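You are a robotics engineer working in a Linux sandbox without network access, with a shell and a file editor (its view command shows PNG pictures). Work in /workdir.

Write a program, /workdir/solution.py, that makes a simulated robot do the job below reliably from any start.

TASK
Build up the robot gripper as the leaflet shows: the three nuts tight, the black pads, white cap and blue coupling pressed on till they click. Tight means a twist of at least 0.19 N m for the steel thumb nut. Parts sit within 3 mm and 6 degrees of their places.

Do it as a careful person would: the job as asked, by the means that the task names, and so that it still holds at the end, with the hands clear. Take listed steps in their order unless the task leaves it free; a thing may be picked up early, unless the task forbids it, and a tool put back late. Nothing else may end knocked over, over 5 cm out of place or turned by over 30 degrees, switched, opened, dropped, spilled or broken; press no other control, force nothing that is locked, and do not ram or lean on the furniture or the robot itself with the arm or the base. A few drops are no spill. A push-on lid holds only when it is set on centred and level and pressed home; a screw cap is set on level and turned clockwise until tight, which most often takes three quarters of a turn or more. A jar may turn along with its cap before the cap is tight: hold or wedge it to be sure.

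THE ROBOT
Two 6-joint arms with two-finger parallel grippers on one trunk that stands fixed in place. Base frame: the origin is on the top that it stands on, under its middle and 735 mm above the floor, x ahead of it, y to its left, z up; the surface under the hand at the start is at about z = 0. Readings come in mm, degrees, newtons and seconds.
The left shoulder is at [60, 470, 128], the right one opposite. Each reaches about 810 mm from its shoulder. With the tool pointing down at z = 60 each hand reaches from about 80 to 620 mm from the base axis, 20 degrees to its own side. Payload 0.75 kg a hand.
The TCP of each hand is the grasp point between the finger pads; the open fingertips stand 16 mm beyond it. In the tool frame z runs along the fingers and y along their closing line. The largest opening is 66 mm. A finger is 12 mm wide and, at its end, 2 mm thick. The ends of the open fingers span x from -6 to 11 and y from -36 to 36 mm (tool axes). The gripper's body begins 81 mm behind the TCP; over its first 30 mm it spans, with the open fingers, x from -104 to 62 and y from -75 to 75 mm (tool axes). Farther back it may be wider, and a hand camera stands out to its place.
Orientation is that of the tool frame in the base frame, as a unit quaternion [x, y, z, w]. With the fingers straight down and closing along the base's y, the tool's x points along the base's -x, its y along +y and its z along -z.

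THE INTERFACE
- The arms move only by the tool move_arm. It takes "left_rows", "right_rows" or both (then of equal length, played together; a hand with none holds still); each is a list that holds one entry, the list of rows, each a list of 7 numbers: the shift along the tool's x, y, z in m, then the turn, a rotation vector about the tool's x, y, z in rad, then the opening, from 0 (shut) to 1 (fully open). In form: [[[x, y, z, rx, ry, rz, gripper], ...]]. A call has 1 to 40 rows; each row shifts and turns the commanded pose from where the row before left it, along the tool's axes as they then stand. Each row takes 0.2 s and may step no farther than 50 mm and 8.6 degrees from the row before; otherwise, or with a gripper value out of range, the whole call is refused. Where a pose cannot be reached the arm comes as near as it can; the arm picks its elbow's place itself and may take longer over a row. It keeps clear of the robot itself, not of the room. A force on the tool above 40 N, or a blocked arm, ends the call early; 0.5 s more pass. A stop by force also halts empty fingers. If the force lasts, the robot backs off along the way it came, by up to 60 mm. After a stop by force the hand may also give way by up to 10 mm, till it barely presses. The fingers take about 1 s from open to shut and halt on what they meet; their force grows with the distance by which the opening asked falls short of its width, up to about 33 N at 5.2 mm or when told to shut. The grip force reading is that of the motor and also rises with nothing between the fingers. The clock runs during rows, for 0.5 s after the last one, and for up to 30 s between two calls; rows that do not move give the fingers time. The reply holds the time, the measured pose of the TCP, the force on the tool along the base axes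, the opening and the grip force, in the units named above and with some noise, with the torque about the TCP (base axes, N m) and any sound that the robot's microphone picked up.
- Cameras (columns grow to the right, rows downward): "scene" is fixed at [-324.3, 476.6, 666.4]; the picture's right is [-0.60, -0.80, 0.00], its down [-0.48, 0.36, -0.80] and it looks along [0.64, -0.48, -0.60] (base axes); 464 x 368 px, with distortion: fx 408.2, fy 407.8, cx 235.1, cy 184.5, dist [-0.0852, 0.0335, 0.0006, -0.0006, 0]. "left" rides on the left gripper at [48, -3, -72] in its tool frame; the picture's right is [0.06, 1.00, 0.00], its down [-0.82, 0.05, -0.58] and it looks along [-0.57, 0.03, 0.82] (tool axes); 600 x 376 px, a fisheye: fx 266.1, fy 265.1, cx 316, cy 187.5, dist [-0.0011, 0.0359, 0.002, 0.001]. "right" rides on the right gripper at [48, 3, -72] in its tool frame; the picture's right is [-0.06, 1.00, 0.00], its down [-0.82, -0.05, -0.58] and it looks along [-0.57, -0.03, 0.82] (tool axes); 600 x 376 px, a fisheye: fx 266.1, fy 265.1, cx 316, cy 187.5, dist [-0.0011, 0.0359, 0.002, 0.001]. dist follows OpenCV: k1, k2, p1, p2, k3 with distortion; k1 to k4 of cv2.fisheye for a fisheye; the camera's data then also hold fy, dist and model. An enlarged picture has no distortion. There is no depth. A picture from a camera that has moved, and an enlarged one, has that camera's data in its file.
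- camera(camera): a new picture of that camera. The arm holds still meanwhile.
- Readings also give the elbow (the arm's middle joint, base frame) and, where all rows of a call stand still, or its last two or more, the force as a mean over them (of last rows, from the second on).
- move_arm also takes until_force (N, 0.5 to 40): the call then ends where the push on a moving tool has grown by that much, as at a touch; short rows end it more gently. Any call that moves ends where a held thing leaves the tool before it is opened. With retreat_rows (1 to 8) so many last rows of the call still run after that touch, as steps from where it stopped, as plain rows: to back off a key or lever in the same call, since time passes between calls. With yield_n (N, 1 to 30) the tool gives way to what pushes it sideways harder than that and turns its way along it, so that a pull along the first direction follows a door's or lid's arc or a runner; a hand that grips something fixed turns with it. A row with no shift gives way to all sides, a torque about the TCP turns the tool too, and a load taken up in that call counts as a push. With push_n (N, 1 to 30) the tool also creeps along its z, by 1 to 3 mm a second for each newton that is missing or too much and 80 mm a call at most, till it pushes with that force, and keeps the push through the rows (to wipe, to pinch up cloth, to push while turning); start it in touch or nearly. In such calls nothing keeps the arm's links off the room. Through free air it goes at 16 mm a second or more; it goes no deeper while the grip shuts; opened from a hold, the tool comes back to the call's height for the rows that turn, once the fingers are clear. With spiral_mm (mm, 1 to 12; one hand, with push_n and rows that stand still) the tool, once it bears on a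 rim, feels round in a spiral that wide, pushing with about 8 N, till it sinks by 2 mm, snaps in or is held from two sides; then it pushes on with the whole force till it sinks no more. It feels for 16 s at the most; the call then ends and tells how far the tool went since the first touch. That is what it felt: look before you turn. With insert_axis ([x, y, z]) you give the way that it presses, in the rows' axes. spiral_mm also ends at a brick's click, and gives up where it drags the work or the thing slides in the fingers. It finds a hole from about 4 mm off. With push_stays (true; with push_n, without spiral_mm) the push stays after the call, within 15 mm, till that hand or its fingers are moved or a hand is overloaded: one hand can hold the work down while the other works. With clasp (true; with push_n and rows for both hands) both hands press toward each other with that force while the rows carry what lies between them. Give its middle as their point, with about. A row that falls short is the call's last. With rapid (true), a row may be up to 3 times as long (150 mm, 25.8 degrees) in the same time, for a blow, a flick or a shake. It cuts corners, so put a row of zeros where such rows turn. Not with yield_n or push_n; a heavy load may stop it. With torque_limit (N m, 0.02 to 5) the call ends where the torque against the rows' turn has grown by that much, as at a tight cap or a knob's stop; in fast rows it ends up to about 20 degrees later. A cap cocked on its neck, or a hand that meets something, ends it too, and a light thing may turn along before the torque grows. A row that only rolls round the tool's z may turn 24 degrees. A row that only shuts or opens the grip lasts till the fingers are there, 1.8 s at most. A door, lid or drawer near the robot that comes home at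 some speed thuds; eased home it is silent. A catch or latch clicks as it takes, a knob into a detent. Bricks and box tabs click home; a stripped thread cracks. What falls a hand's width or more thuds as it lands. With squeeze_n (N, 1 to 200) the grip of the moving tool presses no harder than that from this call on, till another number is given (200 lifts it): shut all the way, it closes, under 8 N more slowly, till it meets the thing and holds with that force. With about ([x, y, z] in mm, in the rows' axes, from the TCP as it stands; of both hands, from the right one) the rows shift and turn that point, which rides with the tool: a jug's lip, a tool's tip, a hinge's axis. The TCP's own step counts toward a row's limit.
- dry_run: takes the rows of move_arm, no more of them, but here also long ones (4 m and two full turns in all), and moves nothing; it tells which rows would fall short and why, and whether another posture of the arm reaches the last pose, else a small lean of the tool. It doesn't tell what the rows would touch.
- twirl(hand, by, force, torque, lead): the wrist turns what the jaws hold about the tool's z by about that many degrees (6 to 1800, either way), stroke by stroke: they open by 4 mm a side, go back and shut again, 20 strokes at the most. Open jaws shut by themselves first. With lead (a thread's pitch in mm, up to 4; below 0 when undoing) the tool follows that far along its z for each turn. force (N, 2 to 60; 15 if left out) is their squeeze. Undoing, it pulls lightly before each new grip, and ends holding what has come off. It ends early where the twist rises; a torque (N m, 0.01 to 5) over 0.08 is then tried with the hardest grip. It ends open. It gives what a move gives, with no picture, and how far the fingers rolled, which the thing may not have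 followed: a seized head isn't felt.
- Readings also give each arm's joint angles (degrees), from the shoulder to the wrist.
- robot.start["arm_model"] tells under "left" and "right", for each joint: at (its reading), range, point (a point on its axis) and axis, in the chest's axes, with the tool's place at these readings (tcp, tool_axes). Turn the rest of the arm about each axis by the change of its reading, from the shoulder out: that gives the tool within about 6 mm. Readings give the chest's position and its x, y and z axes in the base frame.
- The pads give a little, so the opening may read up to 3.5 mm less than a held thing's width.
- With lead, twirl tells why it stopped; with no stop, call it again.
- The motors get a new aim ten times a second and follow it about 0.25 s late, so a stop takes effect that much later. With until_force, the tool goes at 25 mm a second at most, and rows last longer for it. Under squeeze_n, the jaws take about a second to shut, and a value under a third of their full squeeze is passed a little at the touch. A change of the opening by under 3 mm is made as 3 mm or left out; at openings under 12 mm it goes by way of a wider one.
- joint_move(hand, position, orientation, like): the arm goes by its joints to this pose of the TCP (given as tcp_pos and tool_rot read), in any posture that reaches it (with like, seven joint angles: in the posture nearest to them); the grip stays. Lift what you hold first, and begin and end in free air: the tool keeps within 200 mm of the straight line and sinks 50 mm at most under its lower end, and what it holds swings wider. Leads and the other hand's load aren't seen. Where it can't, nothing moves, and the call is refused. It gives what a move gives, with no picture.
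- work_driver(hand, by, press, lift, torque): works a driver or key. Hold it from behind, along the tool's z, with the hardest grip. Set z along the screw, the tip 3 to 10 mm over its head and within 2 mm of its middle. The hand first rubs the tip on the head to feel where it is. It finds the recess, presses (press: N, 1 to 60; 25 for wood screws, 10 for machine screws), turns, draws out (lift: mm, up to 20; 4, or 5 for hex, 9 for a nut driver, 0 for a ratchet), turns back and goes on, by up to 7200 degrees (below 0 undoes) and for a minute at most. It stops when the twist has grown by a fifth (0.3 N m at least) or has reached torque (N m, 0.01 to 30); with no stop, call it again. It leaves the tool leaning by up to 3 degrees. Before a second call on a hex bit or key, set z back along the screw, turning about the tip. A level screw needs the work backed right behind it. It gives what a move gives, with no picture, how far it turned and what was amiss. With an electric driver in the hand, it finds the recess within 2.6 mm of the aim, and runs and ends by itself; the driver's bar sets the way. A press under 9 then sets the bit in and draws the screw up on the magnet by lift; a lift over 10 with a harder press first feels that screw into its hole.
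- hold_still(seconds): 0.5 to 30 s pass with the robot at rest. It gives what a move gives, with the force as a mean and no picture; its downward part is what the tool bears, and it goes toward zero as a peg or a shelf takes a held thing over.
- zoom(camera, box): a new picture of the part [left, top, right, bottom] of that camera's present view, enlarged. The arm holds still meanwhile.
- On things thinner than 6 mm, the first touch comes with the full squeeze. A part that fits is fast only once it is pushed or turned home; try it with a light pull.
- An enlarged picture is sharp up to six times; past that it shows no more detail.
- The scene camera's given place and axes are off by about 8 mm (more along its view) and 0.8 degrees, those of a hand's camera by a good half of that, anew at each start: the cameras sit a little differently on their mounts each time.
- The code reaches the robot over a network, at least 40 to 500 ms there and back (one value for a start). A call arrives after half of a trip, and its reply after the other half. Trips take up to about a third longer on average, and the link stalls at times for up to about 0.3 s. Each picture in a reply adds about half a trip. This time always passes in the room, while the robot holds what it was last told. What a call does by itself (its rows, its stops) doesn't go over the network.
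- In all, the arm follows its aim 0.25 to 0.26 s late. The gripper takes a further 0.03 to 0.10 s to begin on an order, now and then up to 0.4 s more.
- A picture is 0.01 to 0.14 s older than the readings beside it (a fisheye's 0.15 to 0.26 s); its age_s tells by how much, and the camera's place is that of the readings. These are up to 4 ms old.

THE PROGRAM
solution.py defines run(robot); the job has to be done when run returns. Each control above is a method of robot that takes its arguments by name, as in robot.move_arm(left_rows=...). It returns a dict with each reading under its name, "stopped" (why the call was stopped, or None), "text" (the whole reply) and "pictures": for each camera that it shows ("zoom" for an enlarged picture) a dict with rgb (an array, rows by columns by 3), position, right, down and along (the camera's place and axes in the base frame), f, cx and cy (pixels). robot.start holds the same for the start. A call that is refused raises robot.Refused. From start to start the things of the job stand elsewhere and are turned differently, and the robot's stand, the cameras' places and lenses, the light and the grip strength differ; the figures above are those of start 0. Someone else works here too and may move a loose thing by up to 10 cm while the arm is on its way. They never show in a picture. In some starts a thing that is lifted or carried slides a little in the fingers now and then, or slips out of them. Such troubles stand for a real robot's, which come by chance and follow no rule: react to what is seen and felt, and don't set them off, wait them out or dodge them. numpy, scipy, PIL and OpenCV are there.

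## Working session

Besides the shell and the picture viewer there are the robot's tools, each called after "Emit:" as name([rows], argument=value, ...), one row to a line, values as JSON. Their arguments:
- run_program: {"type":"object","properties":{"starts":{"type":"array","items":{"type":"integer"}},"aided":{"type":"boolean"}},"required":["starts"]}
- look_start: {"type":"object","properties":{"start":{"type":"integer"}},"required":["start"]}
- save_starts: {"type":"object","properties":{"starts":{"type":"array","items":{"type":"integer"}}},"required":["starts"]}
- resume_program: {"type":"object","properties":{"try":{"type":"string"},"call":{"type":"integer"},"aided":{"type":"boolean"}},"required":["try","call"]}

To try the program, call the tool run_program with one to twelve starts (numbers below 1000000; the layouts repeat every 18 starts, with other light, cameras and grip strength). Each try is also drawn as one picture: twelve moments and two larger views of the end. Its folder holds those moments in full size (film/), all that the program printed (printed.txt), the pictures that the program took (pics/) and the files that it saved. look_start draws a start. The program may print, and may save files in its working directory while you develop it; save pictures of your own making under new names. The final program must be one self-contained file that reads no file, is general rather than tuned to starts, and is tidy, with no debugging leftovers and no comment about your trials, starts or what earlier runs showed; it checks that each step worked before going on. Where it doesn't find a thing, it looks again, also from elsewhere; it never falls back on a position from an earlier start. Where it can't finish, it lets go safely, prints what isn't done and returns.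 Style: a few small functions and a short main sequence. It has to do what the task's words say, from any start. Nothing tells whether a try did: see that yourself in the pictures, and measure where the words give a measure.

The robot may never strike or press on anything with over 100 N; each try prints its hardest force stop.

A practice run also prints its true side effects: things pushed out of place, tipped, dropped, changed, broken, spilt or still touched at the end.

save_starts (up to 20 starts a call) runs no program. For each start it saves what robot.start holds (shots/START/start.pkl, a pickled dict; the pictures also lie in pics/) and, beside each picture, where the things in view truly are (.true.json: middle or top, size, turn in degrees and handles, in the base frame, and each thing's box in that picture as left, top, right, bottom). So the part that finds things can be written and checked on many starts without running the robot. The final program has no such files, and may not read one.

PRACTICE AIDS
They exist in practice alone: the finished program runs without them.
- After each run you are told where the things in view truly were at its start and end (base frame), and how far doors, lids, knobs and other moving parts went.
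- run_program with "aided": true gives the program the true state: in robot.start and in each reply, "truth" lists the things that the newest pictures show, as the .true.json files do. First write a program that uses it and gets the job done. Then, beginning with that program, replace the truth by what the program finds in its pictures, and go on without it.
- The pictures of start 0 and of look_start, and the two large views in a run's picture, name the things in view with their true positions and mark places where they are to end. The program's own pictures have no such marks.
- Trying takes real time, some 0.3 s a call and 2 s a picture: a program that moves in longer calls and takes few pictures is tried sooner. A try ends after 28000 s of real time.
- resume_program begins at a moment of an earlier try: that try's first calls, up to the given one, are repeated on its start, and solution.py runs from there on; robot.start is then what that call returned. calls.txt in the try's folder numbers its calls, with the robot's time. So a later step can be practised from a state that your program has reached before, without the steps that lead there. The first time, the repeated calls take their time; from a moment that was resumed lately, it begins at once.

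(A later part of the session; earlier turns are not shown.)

```bash
cd /workdir; ls; wc -l src/*.py; cat build.py; cat log.py; cat x5.py
```

```text
ba0.py
build.py
cal1.pkl
cal2.pkl
cal3.pkl
cal4.pkl
det.sh
dev0.py
devlib.py
devlib_old.py
ed.py
kin.py
log.py
mont.py
pics
runs
shots
solution.py
src
src_bak1
start0
t1.py
t10.py
t11.py
t12.py
t13.py
t14.py
t15.py
t16.py
t17.py
t18.py
t19.py
t2.py
t20.py
t21.py
t22.py
t23.py
t24.py
t25.py
t26.py
t27.py
t28.py
t3.py
t4.py
t5.py
t6.py
t7.py
t8.py
t9.py
v
x1.py
x2.py
x3.py
x4.py
x5.py
   11 src/0_head.py
   70 src/a_geometry.py
   84 src/b_shapes.py
  182 src/c_vision.py
  112 src/d_kin.py
  123 src/e_parts.py
  134 src/f_arm.py
   93 src/g_scene.py
  148 src/h_calib.py
  190 src/i_find.py
  116 src/j_plan.py
  211 src/k_handle.py
   55 src/l_fasten.py
  107 src/m_main.py
 1636 total
import sys,glob,base64,pickle
# usage: build.py [dev tail files] [checkpoint.pkl]
parts=sorted(glob.glob('/workdir/src/*.py'))
s=''.join(open(p).read() for p in parts).rstrip()+'\n'
if len(sys.argv)==1: s=''.join(l for l in s.splitlines(True) if '# DEV' not in l)
else: s+='\nSTATE=None\n'
for t in sys.argv[1:]:
    if t.endswith('.pkl'):
        s+='\nimport base64\nSTATE=_pk.loads(base64.b64decode(%r))\n'%base64.b64encode(open(t,'rb').read()); print('resume at call',pickle.load(open(t,'rb'))['call'])
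    elif '=' in t: s+='\n'+t+'\n'
    else: s+='\n\n'+open(t).read()
open('/workdir/solution.py','w').write(s)
# ---- development only
import pickle as _pk, time as _time
np.set_printoptions(precision=2, suppress=True, linewidth=220)
_LOG=open('log.txt','w',buffering=1); _SHOTS=[]; _N=[0]
def say(*a): print(f'[{_N[0]}]',*a,file=_LOG)
class Spy:
    def __init__(s,r): s._r=r; s.start=r.start; s.Refused=r.Refused
    def __getattr__(s,n):
        f=getattr(s._r,n)
        def g(**k):
            _N[0]+=1
            r=f(**k)
            if r.get('stopped'): say('STOP',n,r['stopped'],r.get('t'))
            for l in r.get('text','').splitlines():
                if not l.startswith(('t:','left_','right_','chest','stopped')) and n not in('zoom','camera'): say('TEXT',l)
            return r
        return g
_init=View.__init__
def _spy_init(self,picture,arm):
    _init(self,picture,arm); self.n=_N[0]
    _SHOTS.append(dict({k:v for k,v in picture.items() if k!='rgb'},n=_N[0],side=arm.side,width=arm.width,errors=arm.errors.copy(),wood=getattr(arm,'wood',None)))
    _pk.dump(_SHOTS,open('shots.pkl','wb'))
View.__init__=_spy_init
def describe(p): return p and f"{p.arm.side} cost {p.cost:.0f} g{p.grasp.cost:.0f} w{p.grasp.width} take {p.take.cost:.0f} tilt {angle_between((p.take.part@p.grasp.tool)[:3,2],[0,0,-1]):.0f} open {p.take.opening-p.grasp.width:.0f} put {p.put.cost:.0f} tilt {angle_between((p.put.part@p.grasp.tool)[:3,2],[0,0,-1]):.0f} open {p.put.opening-p.grasp.width:.0f}"
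def checkpoint(scene,tag,**more):
    st=dict(call=_N[0],busy=scene.busy and scene.busy.side,built=scene.built,body=scene.body.pose,more=more,
      arms={a.side:dict(errors=a.errors,slack=a.slack,lead=a.lead,edge=a.edge,command=a.command,opening=a.opening,aimed=a.aimed,wood=a.wood,clicks=a.clicks,held=a.held,kind=a.kind and KINDS.index(a.kind),lens=dict({k:a.lens[k] for k in('f','cx','cy')},shape=a.lens['rgb'].shape)) for a in scene.arms},
      things=[(t.kind and KINDS.index(t.kind),None if t.kind else t.shape.corners,len(t.shape.points),t.pose,t.loose,t.score) for t in scene.things if t is not scene.body])
    _pk.dump(st,open(f'ck_{tag}.pkl','wb')); say('CHECKPOINT',tag,'t',scene.arms[0].reply['t'],scene.arms[1].reply['t'],'cpu',round(_time.process_time()))
def restore(scene,st):
    _N[0]=st['call']; scene.body=Thing(body_shape(),st['body']); scene.things=[scene.body]
    for a in scene.arms:
        d=dict(st['arms'][a.side]); d['lens']=dict(d['lens'],rgb=np.zeros(d['lens']['shape'],np.uint8)); a.__dict__.update(d); a.kind=None if d['kind'] is None else KINDS[d['kind']]
        if a.side==st['busy']: scene.busy=a
    for kind,corners,n,pose,loose,score in st['things']:
        k=None if kind is None else KINDS[kind]; sh=k.shape if k else cork_shape() if n else Shape()
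        if not k and not n: [sh.hull(c) for c in corners]
        scene.things.append(Thing(sh,pose,k,loose)); scene.things[-1].score=score
    scene.built=st['built']; assemble(scene)
    return st['more']
UNTIL=99
def resumed(scene):
    if not STATE: return False
    more=restore(scene,STATE)
    if more: go_on(scene,more)
    return True
def go_on(scene,more):
    arm=scene.busy; stand=Stand(*more['stand']); seat=next((s for s in SEATS if s.name==more['seat']),None)
    if not seat: return lay_down(scene,arm,stand)
    global insert
    old=insert
    if height_over(scene,arm,seat)<seat.entry and distance(arm.pose@arm.held,seat_pose(scene,seat))<30: insert=lambda *a:0
    try: build_in(scene,arm,seat,stand)
    finally: insert=old
UNTIL=14
```

```bash
cd /workdir; cat src/0_head.py src/a_geometry.py src/b_shapes.py src/e_parts.py
```

```text
import collections
import functools
import itertools

import cv2
import numpy as np
from scipy.optimize import least_squares
from scipy.spatial import ConvexHull
from scipy.spatial.transform import Rotation


# ---------------------------------------------------------------- geometry
# Lengths are in mm and angles in degrees; a pose is a 4 x 4 matrix.

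def unit(v):
    v = np.asarray(v, float)
    return v / (np.linalg.norm(v, axis=-1, keepdims=True) + 1e-12)


def turn(vector):
    pose = np.eye(4)
    pose[:3, :3] = cv2.Rodrigues(np.radians(np.asarray(vector, float)))[0]
    return pose


def rx(angle):
    return turn([angle, 0, 0])


def ry(angle):
    return turn([0, angle, 0])


def rz(angle):
    return turn([0, 0, angle])


def shift(x=0.0, y=0.0, z=0.0):
    pose = np.eye(4)
    pose[:3, 3] = x, y, z
    return pose


def nudge(six):
    """The pose that a shift and a rotation vector make."""
    pose = turn(six[3:])
    pose[:3, 3] = six[:3]
    return pose


def six_of(pose):
    return np.r_[pose[:3, 3], Rotation.from_matrix(pose[:3, :3]).as_rotvec(degrees=True)]


def inv(pose):
    out = np.eye(4)
    out[:3, :3] = pose[:3, :3].T
    out[:3, 3] = -pose[:3, :3].T @ pose[:3, 3]
    return out


def apply(pose, points):
    return np.asarray(points, float) @ pose[:3, :3].T + pose[:3, 3]


def yaw_of(pose):
    return np.degrees(np.arctan2(pose[1, 0], pose[0, 0]))


def wrap(angle, period=360.0):
    return (angle + period / 2) % period - period / 2


def angle_between(a, b):
    return np.degrees(np.arccos(np.clip(unit(a) @ unit(b), -1, 1)))


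def distance(a, b):
    return np.linalg.norm(a[:3, 3] - b[:3, 3])


# ---------------------------------------------------------------- shapes

class Shape:
    """Edges to look for in pictures, and convex solids that hide things or stand in the way."""

    def __init__(self, pitch=1.0):
        self.pitch = pitch
        self.points, self.tangents = np.zeros((0, 3)), np.zeros((0, 3))
        self.solids, self.corners, self.rods, self.radius = [], [], [], 0.0

    def add(self, points, tangents):
        self.points = np.vstack([self.points, points])
        self.tangents = np.vstack([self.tangents, tangents])
        return self

    def line(self, a, b):
        a, b = np.array(a, float), np.array(b, float)
        count = max(2, int(np.linalg.norm(b - a) / self.pitch))
        share = (np.arange(count)[:, None] + 1) / (count + 1)
        return self.add(a + share * (b - a), np.tile(unit(b - a), (count, 1)))

    def path(self, corners, z, pose=np.eye(4)):
        corners = apply(pose, [(x, y, z) for x, y in corners])
        for a, b in zip(corners, corners[1:]):
            self.line(a, b)
        return self

    def ring(self, radius, z, x=0.0, y=0.0, first=0.0, last=360.0):
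        count = max(12, int(np.radians(last - first) * radius / self.pitch))
        a = np.radians(first + (np.arange(count) + 0.5) * (last - first) / count)
        return self.add(np.c_[x + radius * np.cos(a), y + radius * np.sin(a), np.full(count, z)],
                        np.c_[-np.sin(a), np.cos(a), np.zeros(count)])

    def hull(self, corners):
        planes = np.unique(ConvexHull(corners).equations.round(5), axis=0)
        self.solids.append(planes * [1, 1, 1, -1])
        self.corners.append(np.array(corners, float))
        self.radius = max(self.radius, np.linalg.norm(corners, axis=1).max())
        return self

    def block(self, xs, ys, zs, pose=np.eye(4)):
        return self.hull(apply(pose, list(itertools.product(xs, ys, zs))))

    def box(self, xs, ys, zs):
        rim = [(xs[i], ys[j]) for i, j in ((0, 0), (1, 0), (1, 1), (0, 1), (0, 0))]
        for x, y in rim[:4]:
            self.line((x, y, zs[0]), (x, y, zs[1]))
        return self.path(rim, zs[0]).path(rim, zs[1]).block(xs, ys, zs)

    def drum(self, radius, low, high, x=0.0, y=0.0):
        a = np.radians(np.arange(0, 360, 15))
        return self.hull([(x + radius * np.cos(b), y + radius * np.sin(b), z) for b in a for z in (low, high)])

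    def rod(self, radius, low, high, x=0.0, y=0.0):
        """A drum whose two sides show as edges."""
        self.rods.append((radius, low, high, x, y))
        return self.drum(radius, low, high, x, y)

    def join(self, other, pose):
        """Take in another shape that stands upright at that pose."""
        for corners in other.corners:
            self.hull(apply(pose, corners))
        self.rods += [(r, low + pose[2, 3], high + pose[2, 3], *apply(pose, [x, y, 0])[:2])
                      for r, low, high, x, y in other.rods]
        every = round(self.pitch / other.pitch)
        return self.add(apply(pose, other.points[::every]), other.tangents[::every] @ pose[:3, :3].T)

    def edges_from(self, eye):
        points, tangents = [self.points], [self.tangents]
        for radius, low, high, x, y in self.rods:
            count = max(2, int((high - low) / self.pitch))
            z = low + (np.arange(count) + 0.5) * (high - low) / count
            off = max(np.hypot(eye[0] - x, eye[1] - y), radius + 0.01)
            for side in (-1, 1):
                a = np.arctan2(eye[1] - y, eye[0] - x) + side * np.arccos(radius / off)
                points.append(np.c_[0 * z + x + radius * np.cos(a), 0 * z + y + radius * np.sin(a), z])
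                tangents.append(np.tile([0.0, 0.0, 1.0], (count, 1)))
        return np.vstack(points), np.vstack(tangents)

    def gaps(self, points):
        """For each point, a lower bound of its distance from the solids."""
        return np.min([(points @ planes[:, :3].T - planes[:, 3]).max(1) for planes in self.solids], 0)


# ---------------------------------------------------------------- the kit

WOOD, GREY, GOLD, RED, BLUE, CORK, OTHER, HIDDEN = range(8)
TOP = 58.0  # the height of the body's top, in which its frame lies


def body_shape():
    shape = Shape(2.0).drum(79.5, -TOP, -12)
    for slot in map(rz, (0, 120, 240)):
        turned = yaw_of(slot)
        shape.ring(79.7, 0, first=turned + 10, last=turned + 110)
        shape.path([(78.6, 12.73), (27, 12.73), (27, -12.73), (78.6, -12.73)], 0, slot)
        shape.hull(apply(slot, [(x, y, z) for z in (-12, 0) for x, y in [(22, 12.8), (0, 25.5)] + [
            (79.5 * np.cos(a), 79.5 * np.sin(a)) for a in np.radians(np.linspace(9.3, 110.7, 9))]]))
        shape.ring(4, -2.58, *apply(slot, [43, 0, 0])[:2])
        for side in (-32, 32):
            shape.ring(4.36, 0.89, *apply(slot @ rz(side), [68, 0, 0])[:2])
    shape.drum(26.8, -12, 0).ring(2.95, 44.6).rod(3.99, 0, 43.6)
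    return shape.ring(2.98, 11.5, -61.9).rod(3.92, 0, 10.5, -61.9)


def star_shape():
    shape = Shape().drum(11, 0, 8).ring(5.35, 8).ring(5.35, 0)
    for angle in (0, 120, 240):
        for z in (0, 8):
            shape.path([(9.8, 4.9), (40.5, 4.9), (40.5, -4.9), (9.8, -4.9)], z, rz(angle))
            shape.ring(11, z, first=angle + 27, last=angle + 93)
        shape.block((0, 40.5), (-4.9, 4.9), (0, 8), rz(angle))
    return shape


def cork_shape():
    shape = Shape(2.0).box((-45.8, 45.8), (-69.8, 69.8), (0, 15))
    for y in (-48, 0, 48):
        shape.ring(5.5, 15, -26, y).ring(4, 15, 26, y)
    return shape


Grasp = collections.namedtuple("Grasp", "tool width cost")  # tool: the TCP's pose in the part's frame
PINCH = shift(TIP_X, 0, TIP_Z - 4)  # the point between the fingertips, in the tool's frame
ACROSS, ALONG, ENDS = np.eye(4), rz(90), rx(90)  # the fingers close along a part's y, x or z
LEANS = sorted({0, 8, 16, 24, 31, 38, 45, 52, 60, 75} | {90, 105, 120, 135, 150, 165, 180})


class Kind:
    """A sort of part. Its frame lies in the middle of its underside as it is built in."""

    def __init__(self, name, colour, shape, holds, rests, period=360, flips=False, shade=(0.45, 9.0), fill=0.7,
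                 squeeze=200):
        """holds: (point, closing line, width, cost); rests: the ways it can lie; period: of its turning symmetry;
        shade: its brightness over the table's; fill: the least share of it that shows its colour."""
        self.name, self.colour, self.shape, self.shade, self.fill = name, colour, shape, shade, fill
        self.period, self.squeeze = period, squeeze
        self.points = np.vstack(shape.corners)
        self.middle = shift(z=self.points[:, 2].max() / 2)
        self.size = np.linalg.norm(self.points - self.middle[:3, 3], axis=1).max()
        self.rests = [self.laid(rest) for rest in rests]
        self.turns = np.array([rz(angle) for angle in range(0, 360, period)])
        self.alike = np.vstack([self.turns, self.middle @ rx(180) @ inv(self.middle) @ self.turns][:1 + flips])
        self.grasps = [Grasp(shift(*point) @ line @ ry(180 + lean) @ rz(half) @ shift(z=-back) @ inv(PINCH), width,
                             cost + 9 * back)
                       for point, line, width, cost in holds for lean in LEANS + [-a for a in LEANS[1:-1]]
                       for half in ((0,) if period < 120 and line is ACROSS else (0, 180)) for back in (0, 1.5, 3)]

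    def laid(self, rest):
        """Its pose when it lies on the table that way, with its middle over the origin."""
        pose = rest @ inv(self.middle)
        return shift(z=-apply(pose, self.points)[:, 2].min()) @ pose


BODY = body_shape()
UP, LYING, OVER = np.eye(4), ry(90), rx(180)
JAW = Kind("base jaw", GREY,
           Shape().box((-23.9, 23.9), (-11.9, 11.9), (0, 20)).ring(6.1, 20, -10).ring(6.1, 0, -10)
           .rod(2.85, 20, 47.3, 13).ring(2.4, 48, 13),
           [((0, 0, 17), ACROSS, 24, 0), ((0, 0, 10), ACROSS, 24, 3), ((-14, 0, 12), ACROSS, 24, 20),
            ((14, 0, 12), ACROSS, 24, 20), ((0, 0, 10), ALONG, 48, 25)],
           [UP, rx(90), rx(-90), ry(90), ry(-90)], fill=0.3)
DOWEL = Kind("brass dowel", GOLD,
             Shape(0.7).rod(5, 1, 20).ring(4, 21).ring(5, 20).ring(5, 1).ring(4, 0).drum(4, 0, 21),
             [((0, 0, 16.5), ACROSS, 10, 0), ((0, 0, 10.5), ACROSS, 10, 3), ((0, 0, 10.5), ENDS, 21, 30)],
             [UP, LYING], 15, True, fill=0.45)
FINGER = Kind("red finger", RED,
              Shape().box((-30.9, 30.9), (-10.9, 10.9), (0, 12)).ring(4.5, 12, 19).ring(6.2, 12, -4).ring(4.5, 0, 19)
              .ring(6.2, 0, -4).ring(8, 15, -21).ring(5.1, 15, -21).drum(8, 12, 15, -21),
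              [((0, 0, 6), ACROSS, 22, 0), ((-16, 0, 6), ACROSS, 22, 20), ((16, 0, 6), ACROSS, 22, 20),
               ((0, 0, 6), ALONG, 62, 45)],
              [UP, rx(90), rx(-90), OVER @ ry(-2.9)], fill=0.55)
NUT = Kind("thumb nut", GREY,
           Shape().rod(12.8, 1, 14).ring(12, 15).ring(4.15, 15).ring(12, 0).ring(4.15, 0).drum(12, 0, 15),
           [((-2.7, 0, 7), ACROSS, 26, 0), ((0, 0, 7.5), ENDS, 15, 30)], [UP, LYING], 15, True, fill=0.3)
SPRING = Kind("spring", GREY,
              Shape(0.7).rod(7.4, 0, 25.4).ring(7.4, 25.4).ring(6, 25.4).ring(7.4, 0.6),
              [((0, 0, 20), ACROSS, 15, 0), ((0, 0, 13), ACROSS, 15, 5)], [UP, LYING], 15, True, fill=0.15,
              squeeze=18)
STAR = Kind("yellow star", GOLD, star_shape(), [((22, 0, 5), ACROSS, 10, 0), ((32, 0, 5), ACROSS, 10, 20)],
            [UP], 120, True)
COUPLING = Kind("blue coupling", BLUE,
                Shape(0.7).rod(8, 0, 21).ring(8, 0).ring(6.8, 22).rod(6, 22, 25.5).ring(6, 25.5).ring(2, 25.5),
                [((0, 0, 15), ACROSS, 16, 0), ((0, 0, 10), ACROSS, 16, 10), ((0, 0, 21), ACROSS, 16, 40),
                 ((0, 0, 2), ACROSS, 16, 40), ((0, 0, 13), ENDS, 26, 30)],
                [LYING, UP, OVER], 15, fill=0.3)
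CAP = Kind("white cap", GREY, Shape(0.7).rod(8.5, 0, 12.5).ring(8.5, 0).ring(8.5, 12.5).ring(7, 14).drum(7, 0, 14),
           [((0, 0, 7), ACROSS, 17, 0), ((0, 0, 7), ENDS, 14, 30)], [UP, LYING, OVER], 15, shade=(0.9, 9))
PAD = Kind("black pad", GREY,
           Shape(0.7).rod(4, 1, 10).ring(3, 0).rod(8.2, 10, 37).ring(8.5, 10).ring(7, 39).drum(7, 37, 39),
           [((0, 0, 28), ACROSS, 16.5, 0), ((0, 0, 21), ACROSS, 16.5, 10), ((0, 0, 36), ACROSS, 16.5, 40),
            ((0, 0, 12), ACROSS, 16.5, 40), ((0, 0, 19.5), ENDS, 39, 30)],
           [LYING, OVER], 15, shade=(0, 0.6))
KINDS = (JAW, DOWEL, FINGER, NUT, SPRING, STAR, COUPLING, CAP, PAD)

# The leaflet's steps. pose: in the body's frame; entry: how far above that the part meets its pin or hole;
# rest: how far above it the part is let go, or stops until it is screwed or pressed.
Seat = collections.namedtuple("Seat", "name kind slot pose entry rest")
SEATS = [Seat(kind.name + ("" if slot is None else f" {slot + 1}"), kind, slot, rz(120 * (slot or 0)) @ pose, entry, rest)
         for kind, slots, pose, entry, rest in (
             (JAW, range(3), shift(53.5, 0, -12), 12, 0), (DOWEL, range(3), shift(43, 0, -2.6), 10.6, 0),
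             (FINGER, range(3), shift(47, 0, 8), 28, 0), (NUT, range(3), shift(66, 0, 20), 16, 6.5),
             (SPRING, [None], shift(), 44.6, 8), (STAR, [None], rz(60) @ shift(z=26), 18.6, 0),
             (COUPLING, [None], shift(-61.9), 11.5, 4), (CAP, [None], shift(z=35), 9.6, 4),
             (PAD, range(3), shift(26, 0, 13), 10, 4)) for slot in slots]
```

```bash
cd /workdir; cat src/c_vision.py src/d_kin.py src/f_arm.py
```

```text
# ---------------------------------------------------------------- fitting shapes to pictures

class View:
    """An enlarged picture from a hand's camera."""

    def __init__(self, picture, arm):
        self.rgb, self.arm, self.width = picture["rgb"], arm, arm.width
        self.f, self.centre = picture["f"], np.array([picture["cx"], picture["cy"]])
        self.tone = np.log(self.rgb.astype(np.float32) + 20)
        told = shift(*picture["position"])
        told[:3, :3] = Rotation.from_matrix(np.transpose([picture[k] for k in ("right", "down", "along")])).as_matrix()
        self.read = inverse(arm.side, told @ inv(MOUNT[arm.side]))
        self.cache = {}
        self.place()

    def place(self):
        """Work out where the camera stood, with the arm's present calibration."""
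        self.tool = forward(self.arm.side, self.read + self.arm.errors[:6])
        self.pose = self.tool @ self.arm.mount
        self.screens = [(fingers(round(self.width)), self.tool)]

    def project(self, points):
        local = apply(inv(self.pose), points)
        return self.centre + self.f * local[..., :2] / np.maximum(local[..., 2:], 1.0)

    def on_plane(self, pixels, height):
        pixels = np.asarray(pixels, float)
        rays = np.concatenate([(pixels - self.centre) / self.f, np.ones(pixels.shape[:-1] + (1,))], -1)
        rays = rays @ self.pose[:3, :3].T
        return self.pose[:3, 3] + rays * (height - self.pose[2, 3]) / np.minimum(rays[..., 2:], -1e-3)

    def slopes(self, sigma):
        """The colour gradient's tensor (xx, xy, yy) at one scale."""
        if sigma not in self.cache:
            smooth = cv2.GaussianBlur(self.tone, (0, 0), sigma)
            gx = cv2.Sobel(smooth, cv2.CV_32F, 1, 0, scale=sigma / 8)
            gy = cv2.Sobel(smooth, cv2.CV_32F, 0, 1, scale=sigma / 8)
            self.cache[sigma] = np.dstack([(a * b).mean(2) for a, b in ((gx, gx), (gx, gy), (gy, gy))])
        return self.cache[sigma]

    def edges(self, blur):
        """How surely an edge of each of 12 directions passes near each pixel."""
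        key = ("edges", blur)
        if key not in self.cache:
            if blur:
                size = 2 * int(round(blur * 0.6)) + 1
                disc = cv2.getStructuringElement(cv2.MORPH_RECT, (size, size))
                maps = [cv2.GaussianBlur(cv2.dilate(m, disc), (0, 0), blur * 0.7) for m in self.edges(0)]
            else:
                xx, xy, yy = cv2.split(self.slopes(1.3))
                total = xx + yy + 1e-9
                strength = total / (total + EDGE_STEP ** 2)
                c, s = (xx - yy) / total, 2 * xy / total
                maps = [strength * np.maximum(c * np.cos(a) + s * np.sin(a), 0) ** 3
                        for a in np.arange(12, dtype=np.float32) * np.float32(np.pi / 6)]
            self.cache[key] = np.array(maps)
        return self.cache[key]


EDGE_STEP = 0.018


def blocked(points, eye, planes):
    """Which points the convex solid (rows of n, d with n x <= d) hides from the eye."""
    rate = (eye - points) @ planes[:, :3].T
    room = planes[:, 3] - 0.15 - points @ planes[:, :3].T
    t = room / np.where(np.abs(rate) < 1e-9, 1e-9, rate)
    enter = np.where(rate < 0, t, 0).max(1)
    leave = np.where(rate >= 0, t, 1).min(1)
    return enter < leave


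class Outline:
    """The edge points of a shape that a view can see, and how they move with the shape's pose."""

    def __init__(self, view, shape, pose, framed=True):
        self.view = view
        eye = apply(inv(pose), view.pose[:3, 3])
        points, tangents = shape.edges_from(eye)
        world = apply(pose, points)
        pixels = view.project(world)
        seen = (pixels > 4).all(1) & (pixels < np.array(view.rgb.shape[1::-1]) - 5).all(1) | (not framed)
        for other, where in [(shape, pose)] + view.screens:
            back = inv(where)
            for planes in other.solids:
                seen[seen] = ~blocked(apply(back, world[seen]), apply(back, view.pose[:3, 3]), planes)
        self.seen = seen
        self.points, self.pixels = points[seen], pixels[seen]
        along = unit(view.project(apply(pose, self.points + 0.1 * tangents[seen])) - self.pixels)
        self.normals = along[:, ::-1] * [1, -1]
        self.sector = np.round(np.arctan2(self.normals[:, 1], self.normals[:, 0]) * 12 / np.pi).astype(int) % 12
        self.motion = np.stack([(view.project(apply(pose @ nudge(step), self.points)) - self.pixels) / 0.01
                                for step in np.eye(6) * 0.01], -1)

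    def support(self, steps, blur):
        """Per step of the pose and per point: how well the picture shows that edge."""
        maps = self.view.edges(blur)
        u = np.rint(self.pixels[:, 0] + steps @ self.motion[:, 0].T).astype(int).clip(0, maps.shape[2] - 1)
        v = np.rint(self.pixels[:, 1] + steps @ self.motion[:, 1].T).astype(int).clip(0, maps.shape[1] - 1)
        return maps[self.sector, v, u]

    def offsets(self, reach):
        """Per point: the distance in pixels to the likeliest edge across it, and its weight."""
        span = np.arange(-reach - 1, reach + 1.01, 0.5)
        at = (self.pixels[:, None] + span[None, :, None] * self.normals[:, None]).astype(np.float32)
        tensor = cv2.remap(self.view.slopes(1.0), at[..., 0], at[..., 1], cv2.INTER_CUBIC,
                           borderMode=cv2.BORDER_REPLICATE)
        nx, ny = self.normals[:, :1], self.normals[:, 1:]
        power = np.maximum(tensor[..., 0] * nx * nx + 2 * tensor[..., 1] * nx * ny + tensor[..., 2] * ny * ny, 0)
        straight = power / (np.abs(tensor[..., 0] + tensor[..., 2]) + 1e-9)
        size = np.sqrt(power)
        left, mid, right = size[:, :-2], size[:, 1:-1], size[:, 2:]
        weight = (mid > left) * (mid >= right) * (power / (power + EDGE_STEP ** 2) * straight ** 3)[:, 1:-1]
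        best = (weight * np.exp(-(span[1:-1] / reach) ** 2)).argmax(1)
        rows = np.arange(len(best))
        a, b, c = left[rows, best], mid[rows, best], right[rows, best]
        return span[1:-1][best] + 0.25 * (a - c) / np.minimum(a - 2 * b + c, -1e-9), weight[rows, best]


def outlines_of(views, shape, pose):
    return [o for o in (Outline(view, shape, pose) for view in views) if len(o.points) > 5]


def match(views, shape, pose):
    """The share of the shape's visible edges that the pictures bear out."""
    found = [o.support(np.zeros((1, 6)), 1.5)[0] for o in outlines_of(views, shape, pose)]
    return float(np.concatenate(found).mean()) if found else 0.0


def search(views, shape, guess, spread):
    """Coarse to fine random search within the spread (6 x 6, a root of the covariance) of a guess."""
    random = np.random.default_rng(0)
    mean, root = np.zeros(6), np.eye(6)
    for _ in range(7):
        outlines = outlines_of(views, shape, guess @ nudge(spread @ mean))
        if not outlines:
            break
        wobble = np.mean([np.sqrt(((o.motion @ spread @ root) ** 2).sum((1, 2)).mean()) for o in outlines])
        blur = next((b for b in (12, 6, 3) if wobble > 3 * b), 1.5)
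        tries = random.standard_normal((1200, 6)) @ root.T
        tries[0] = 0
        score = np.concatenate([o.support(tries @ spread.T, blur) for o in outlines], 1).mean(1)
        best = tries[np.argsort(0.002 * ((mean + tries) ** 2).sum(1) - score)[:30]]
        centre = best[:8].mean(0)
        root = np.linalg.cholesky((best - centre).T @ (best - centre) / 20 + 0.03 * root @ root.T)
        mean = mean + centre
        if wobble < 2:
            break
    return guess @ nudge(spread @ mean)


def polish(views, shape, pose, guess, spread):
    """Least squares on the distances to the edges; gives the pose and what the pictures tell of it."""
    prior = np.linalg.inv(spread @ spread.T)
    told = np.zeros((6, 6))
    for reach, scale in ((5, 2.0), (3, 1.0), (2.5, 0.7), (2.5, 0.6)):
        outlines = outlines_of(views, shape, pose)
        if not outlines:
            break
        gaps, weights = (np.concatenate(x) for x in zip(*[o.offsets(reach) for o in outlines]))
        slope = np.concatenate([np.einsum("ni,nij->nj", o.normals, o.motion) for o in outlines])
        so_far, step = six_of(inv(guess) @ pose), np.zeros(6)
        for _ in range(6):
            w = 0.3 * weights / (1 + ((gaps - slope @ step) / scale) ** 2) ** 2
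            told = slope.T @ (slope * w[:, None])
            step = np.linalg.solve(told + prior, slope.T @ (w * gaps) - prior @ so_far)
        pose = pose @ nudge(step)
    return pose, told


def fit(views, shape, guess, sigma, frame=None):
    """The pose near a guess at which the shape suits the pictures best, its match and its information.

    sigma holds the guess's six uncertainties, along and about the axes of frame (else the shape's own)."""
    local = np.eye(4) if frame is None else inv(guess) @ frame
    spread = np.kron(np.eye(2), local[:3, :3])
    spread[:3, 3:] = np.radians(np.cross(local[:3, 3], local[:3, :3], axis=0))
    spread = spread * sigma
    pose, told = polish(views, shape, search(views, shape, guess, spread), guess, spread)
    return pose, match(views, shape, pose), told


# ---------------------------------------------------------------- the arms' kinematics

UPPER, UPPER_RISE, FOREARM, HAND = 305.85, 78.77, 300.0, 199.75
LOWEST = np.array([-120, -80, 21, -130, 18, -165])
HIGHEST = np.array([120, 64, 150, 130, 122, 165])
PLAY = np.array([0.15, 0.6, 0.22, 0.15, 0.18, 0.1])  # half of each joint's dead band
SIGN = {"left": -1, "right": 1}
MOUNT = {"left": nudge([47.5, -3.0, -70.7, -28.06, -26.45, 83.65]),
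         "right": nudge([47.5, 2.9, -71.7, -26.87, -28.52, 90.24])}


def shoulder(side):
    return np.array([60.0, -470.0 * SIGN[side], 128.0])


def forward(side, q):
    """The pose of the TCP at six joint angles."""
    s = SIGN[side]
    elbow = shift(*shoulder(side)) @ rz(s * q[0]) @ ry(q[1] - UPPER_RISE) @ shift(UPPER)
    wrist = elbow @ ry(q[2] - 90 + UPPER_RISE) @ shift(FOREARM)
    return wrist @ rx(s * q[3]) @ ry(q[4]) @ rx(s * q[5]) @ shift(HAND) @ ry(90)


def inverse(side, pose):
    """The joint angles, elbow up, that bring the TCP to a pose (or nearest, with a straight arm); takes arrays too."""
    s, (x, y, z, place) = SIGN[side], np.moveaxis(pose[..., :3, :], (-1, -2), (0, 1))
    wrist = ((place - HAND * z).T - shoulder(side)).T
    far = np.clip(np.linalg.norm(wrist, axis=0), 20, UPPER + FOREARM - 1e-6)
    rise, heading = np.arctan2(wrist[2], np.hypot(wrist[0], wrist[1])), np.arctan2(wrist[1], wrist[0])
    above = np.arccos((UPPER ** 2 + far ** 2 - FOREARM ** 2) / (2 * UPPER * far))
    below = np.arccos((FOREARM ** 2 + far ** 2 - UPPER ** 2) / (2 * FOREARM * far))

    def from_forearm(v):
        out, across = np.cos(heading) * v[0] + np.sin(heading) * v[1], np.cos(heading) * v[1] - np.sin(heading) * v[0]
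        cos, sin = np.cos(below - rise), np.sin(below - rise)
        return cos * out - sin * v[2], across, sin * out + cos * v[2]

    x, y, z = map(from_forearm, (x, y, z))
    angles = [s * heading, -rise - above, above + below, s * np.arctan2(z[1], -z[2]), np.arccos(np.clip(z[0], -1, 1)),
              s * np.arctan2(y[0], -x[0])]
    return np.degrees(np.stack(angles, -1)) + [0, UPPER_RISE, 90 - UPPER_RISE, 0, 0, 0]


def within_limits(q):
    return ((q > LOWEST) & (q < HIGHEST)).all(-1)


def raised(side, q, height):
    """The posture with the tool that much higher, drawn in toward the shoulder if it has to be."""
    pose = shift(z=height) @ forward(side, q)
    wrist = pose[:3, 3] - HAND * pose[:3, 2] - shoulder(side)
    out = min(1.0, np.sqrt(max(592 ** 2 - wrist[2] ** 2, 0)) / np.hypot(*wrist[:2]))
    return np.clip(inverse(side, shift(*(wrist[:2] * (out - 1))) @ pose), LOWEST, HIGHEST) if height else q


def sweep(side, postures, pace=30.0):
    """Postures in between the given ones, no more than pace mm or 7 degrees apart."""
    path = []
    for a, b in zip(postures, postures[1:]):
        marks = [forward(side, q) for q in np.linspace(a, b, 9)]
        steps = np.array([six_of(inv(m) @ n) for m, n in zip(marks, marks[1:])]) * 8
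        count = np.maximum(np.linalg.norm(steps[:, :3], axis=1) / pace, np.linalg.norm(steps[:, 3:], axis=1) / 7)
        path += list(np.linspace(a, b, int(np.ceil(count.max())) + 1)[1:])
    return path


# ---------------------------------------------------------------- the gripper

TIP_X, TIP_Z, FULL = 3.2, 16.8, 66.0  # the middle of the fingertips' end; the widest opening


def finger_section(back, width):
    """The corners of one finger's cross-section, that far behind its tip."""
    half = 5.4 + 0.265 * back
    return [(TIP_X + x, width / 2 + y, TIP_Z - back) for x in (-half, half) for y in (0.085 * back, 2 + 0.3 * back)]


@functools.lru_cache(maxsize=None)
def fingers(width):
    """Both fingers, a little oversized, as what they hide."""
    shape = Shape()
    corners = np.array(finger_section(0, width) + finger_section(66, width))
    for side in (-1, 1):
        shape.hull([(c + d) * [1, side, 1] for c in corners for d in itertools.product((-0.5, 0.5), repeat=3)])
    return shape


def fingertips(width):
    """The edges of the fingertips that the hand's camera sees."""
    shape = Shape()
    for side in (-1, 1):
        far, near, rim, root = np.array([(-2.14, width / 2, 16.85), (8.47, width / 2, 16.85),
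                                         (8.47, width / 2 + 1.75, 16.85), (-7.93, width / 2 + 1.85, -5.15)]) * [1, side, 1]
        shape.line(root, far).line(far, near).line(near, rim)
    return shape


@functools.lru_cache(maxsize=None)
def skin(width):
    """Points on the gripper's skin, and the room that each of them needs."""
    points = []
    for back in (0, 3, 6, 10, 14, 19, 24, 30, 37, 45, 54, 64, 75):
        a, b, c, d = np.array(finger_section(back, width))
        count = 4 if back < 10 else 5
        points += [p * [1, side, 1] for p in (*np.linspace(a, c, count), *np.linspace(b, d, count)) for side in (-1, 1)]
    for xs, ys, zs in (((-22, 22), np.linspace(-75, 75, 11), (-72, -111)), ((36, 50, 62), (-12, 0, 12), (-62, -78, -95)),
                       (np.linspace(-104, -30, 6), (-24, 0, 24), (-83, -125)), ((-35, 35), (-35, 35), (-140, -170, -200))):
        points += list(itertools.product(xs, ys, zs))
    points = np.array(points, float)
    return points, 0.6 + 0.03 * (TIP_Z - points[:, 2]) + 0.05 * np.maximum(-40 - points[:, 2], 0)


# ---------------------------------------------------------------- an arm

class Mishap(Exception):
    """Something has not gone as planned."""


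def upward(tool):
    """The steepest way up that the open fingers can take."""
    return unit([0, 0, 1] - tool[2, 1] * tool[:3, 1])


class Arm:
    """One arm. Its poses are true ones: the readings with the errors that the calibration has found."""

    def __init__(self, robot, side):
        self.robot, self.side, self.lens = robot, side, robot.start["pictures"].get(side)
        self.errors = np.zeros(12)  # of the six joints, then of the camera's mount
        self.slack = PLAY.copy()  # the side of its dead band on which each joint's command stands
        self.lead = -self.slack  # how far else the commands have to lead the joints
        self.opening, self.clicks = FULL, 0
        self.kind = self.held = None  # the part between the fingers, and its pose in the tool's frame
        self.note(robot.start)
        self.anchor()

    def note(self, reply):
        """Take in a reply; the TCP's place is read more finely than the joints."""
        self.reply, self.width = reply, reply[self.side + "_grip_width"]
        self.clicks += "click" in reply["text"]
        q = np.delete(reply[self.side + "_joint angles"], 2)
        here = forward(self.side, q)[:3, 3]
        rates = np.array([forward(self.side, q + step)[:3, 3] - here for step in np.eye(6) * 0.01]).T / 0.01
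        self.read = q + np.linalg.pinv(rates) @ (reply[self.side + "_tcp_pos"] - here)

    @property
    def joints(self):
        return self.read + self.errors[:6]

    @property
    def pose(self):
        return forward(self.side, self.joints)

    @property
    def mount(self):
        return MOUNT[self.side] @ nudge(self.errors[6:])

    @property
    def aim(self):
        return forward(self.side, self.aimed)

    @property
    def load(self):
        """Points of what the fingers hold, in the tool's frame."""
        return apply(self.held, self.kind.points) if self.kind else PINCH[None, :3, 3]

    def anchor(self):
        """Take the command to stand where the arm does."""
        self.aimed = self.edge = self.joints
        self.command = forward(self.side, self.read + self.lead + self.slack)

    def follow(self, path, **options):
        """Pass through joint postures, leading each joint over its dead band; tells whether the torque limit ended that."""
        rows = []
        for q in path:
            onward = (q - self.edge) * np.sign(self.slack)
            turns = onward < -0.03 - PLAY / 4
            self.slack, self.edge = np.where(turns, -self.slack, self.slack), np.where(turns | (onward > 0), q, self.edge)
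            before, self.aimed = self.command, q
            self.command = forward(self.side, q - self.errors[:6] + self.lead + self.slack)
            step = six_of(inv(before) @ self.command)
            pieces = int(max(np.linalg.norm(step[:3]) / 49, np.linalg.norm(step[3:]) / 8.5)) + 1
            for k in range(1, pieces + 1):
                piece, before = before, self.command if k == pieces else before @ nudge(step / pieces)
                row = six_of(inv(piece) @ before)
                rows.append([*(row[:3] / 1000).tolist(), *np.radians(row[3:]).tolist(), self.opening / FULL])
        for first in range(0, len(rows), 40):
            self.note(self.robot.move_arm(**{self.side + "_rows": [rows[first:first + 40]]}, **options))
            if self.reply["stopped"]:
                self.anchor()
                if "torque grew" in self.reply["stopped"]:
                    return True
                raise Mishap(self.reply["stopped"])
        return False

    def learn(self, share=1.0):
        """In free air: lead the command from now on by that share of what the arm has fallen short."""
        self.lead = self.lead + share * (self.aimed - self.joints)

    def line(self, goal, pace=12.0):
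        """Go straight to a pose from the one last aimed at, pace mm a row."""
        start = self.aim
        way = six_of(inv(start) @ goal)
        count = int(max(np.linalg.norm(way[:3]) / pace, np.linalg.norm(way[3:]) / 5)) + 1
        shares = np.r_[np.arange(1, count), count - 0.3, count] / count
        self.follow([inverse(self.side, start @ nudge(way * share)) for share in shares])

    def rise(self, height, pace=8.0):
        self.line(shift(*height * upward(self.aim)) @ self.aim, pace)

    def roll(self, angle, **options):
        """Turn the last joint alone, to that angle."""
        count = int(abs(angle - self.aimed[5]) / 8) + 1
        return self.follow(np.linspace(self.aimed, np.r_[self.aimed[:5], angle], count + 1)[1:], **options)

    def reach(self, goal, within=0.6, point=PINCH, tries=6):
        """Come down on a pose, and again till a point that rides with the tool stands that near its place.

        The tool rights itself a little on the way down, so that every joint ends up on the same side of its dead band."""
        out = unit((goal[:3, 3] - shoulder(self.side)) * [1, 1, 0])
        lean = np.cross(-goal[:3, 2], 1.7 * np.cross([0, 0, 1], out) - 1.4 * out)
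        pivot = shift(*(goal @ point)[:3, 3])
        path = [inverse(self.side, shift(*height * upward(goal)) @ pivot @ turn(share * lean) @ inv(pivot) @ goal)
                for height, share in ((14, 0.3), (26, 1), (26, 1), (18, 0.65), (10, 0.3), (4.5, 0.1), (1.2, 0), (0, 0))]
        for attempt in range(tries):
            self.follow((sweep(self.side, [self.aimed, path[1]], 15) if attempt == 0 else path[:2]) + path[2:])
            off = (self.pose @ point - goal @ point)[:3, 3]
            say('      reach', off, round(np.linalg.norm(six_of(inv(goal) @ self.pose)[3:]), 2))  # DEV
            if np.hypot(*off[:2]) < within * (1 + 0.1 * attempt) and abs(off[2]) < 1.2 + within:
                break
            self.learn(1.0 if np.hypot(*off[:2]) > 1.8 else 0.6)

    def grip(self, opening, **options):
        self.opening = float(np.clip(opening, 0, FULL))
        self.follow([self.aimed], **options)

    def look(self, point, radius):
        """An enlarged view of the ball of that radius round a point."""
        x, y, z = apply(inv(self.pose @ self.mount), point)
        middle = [self.lens["cx"], self.lens["cy"]] + self.lens["f"] * np.arctan2(np.hypot(x, y), z) * unit([x, y])
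        half = int(np.clip(self.lens["f"] * np.arctan2(radius, np.linalg.norm([x, y, z])), 50, 150))
        u, v = np.clip(middle, half, np.array(self.lens["rgb"].shape[1::-1]) - half).astype(int).tolist()
        picture = self.robot.zoom(camera=self.side, box=[u - half, v - half, u + half, v + half])["pictures"]["zoom"]
        return View(picture, self)
```

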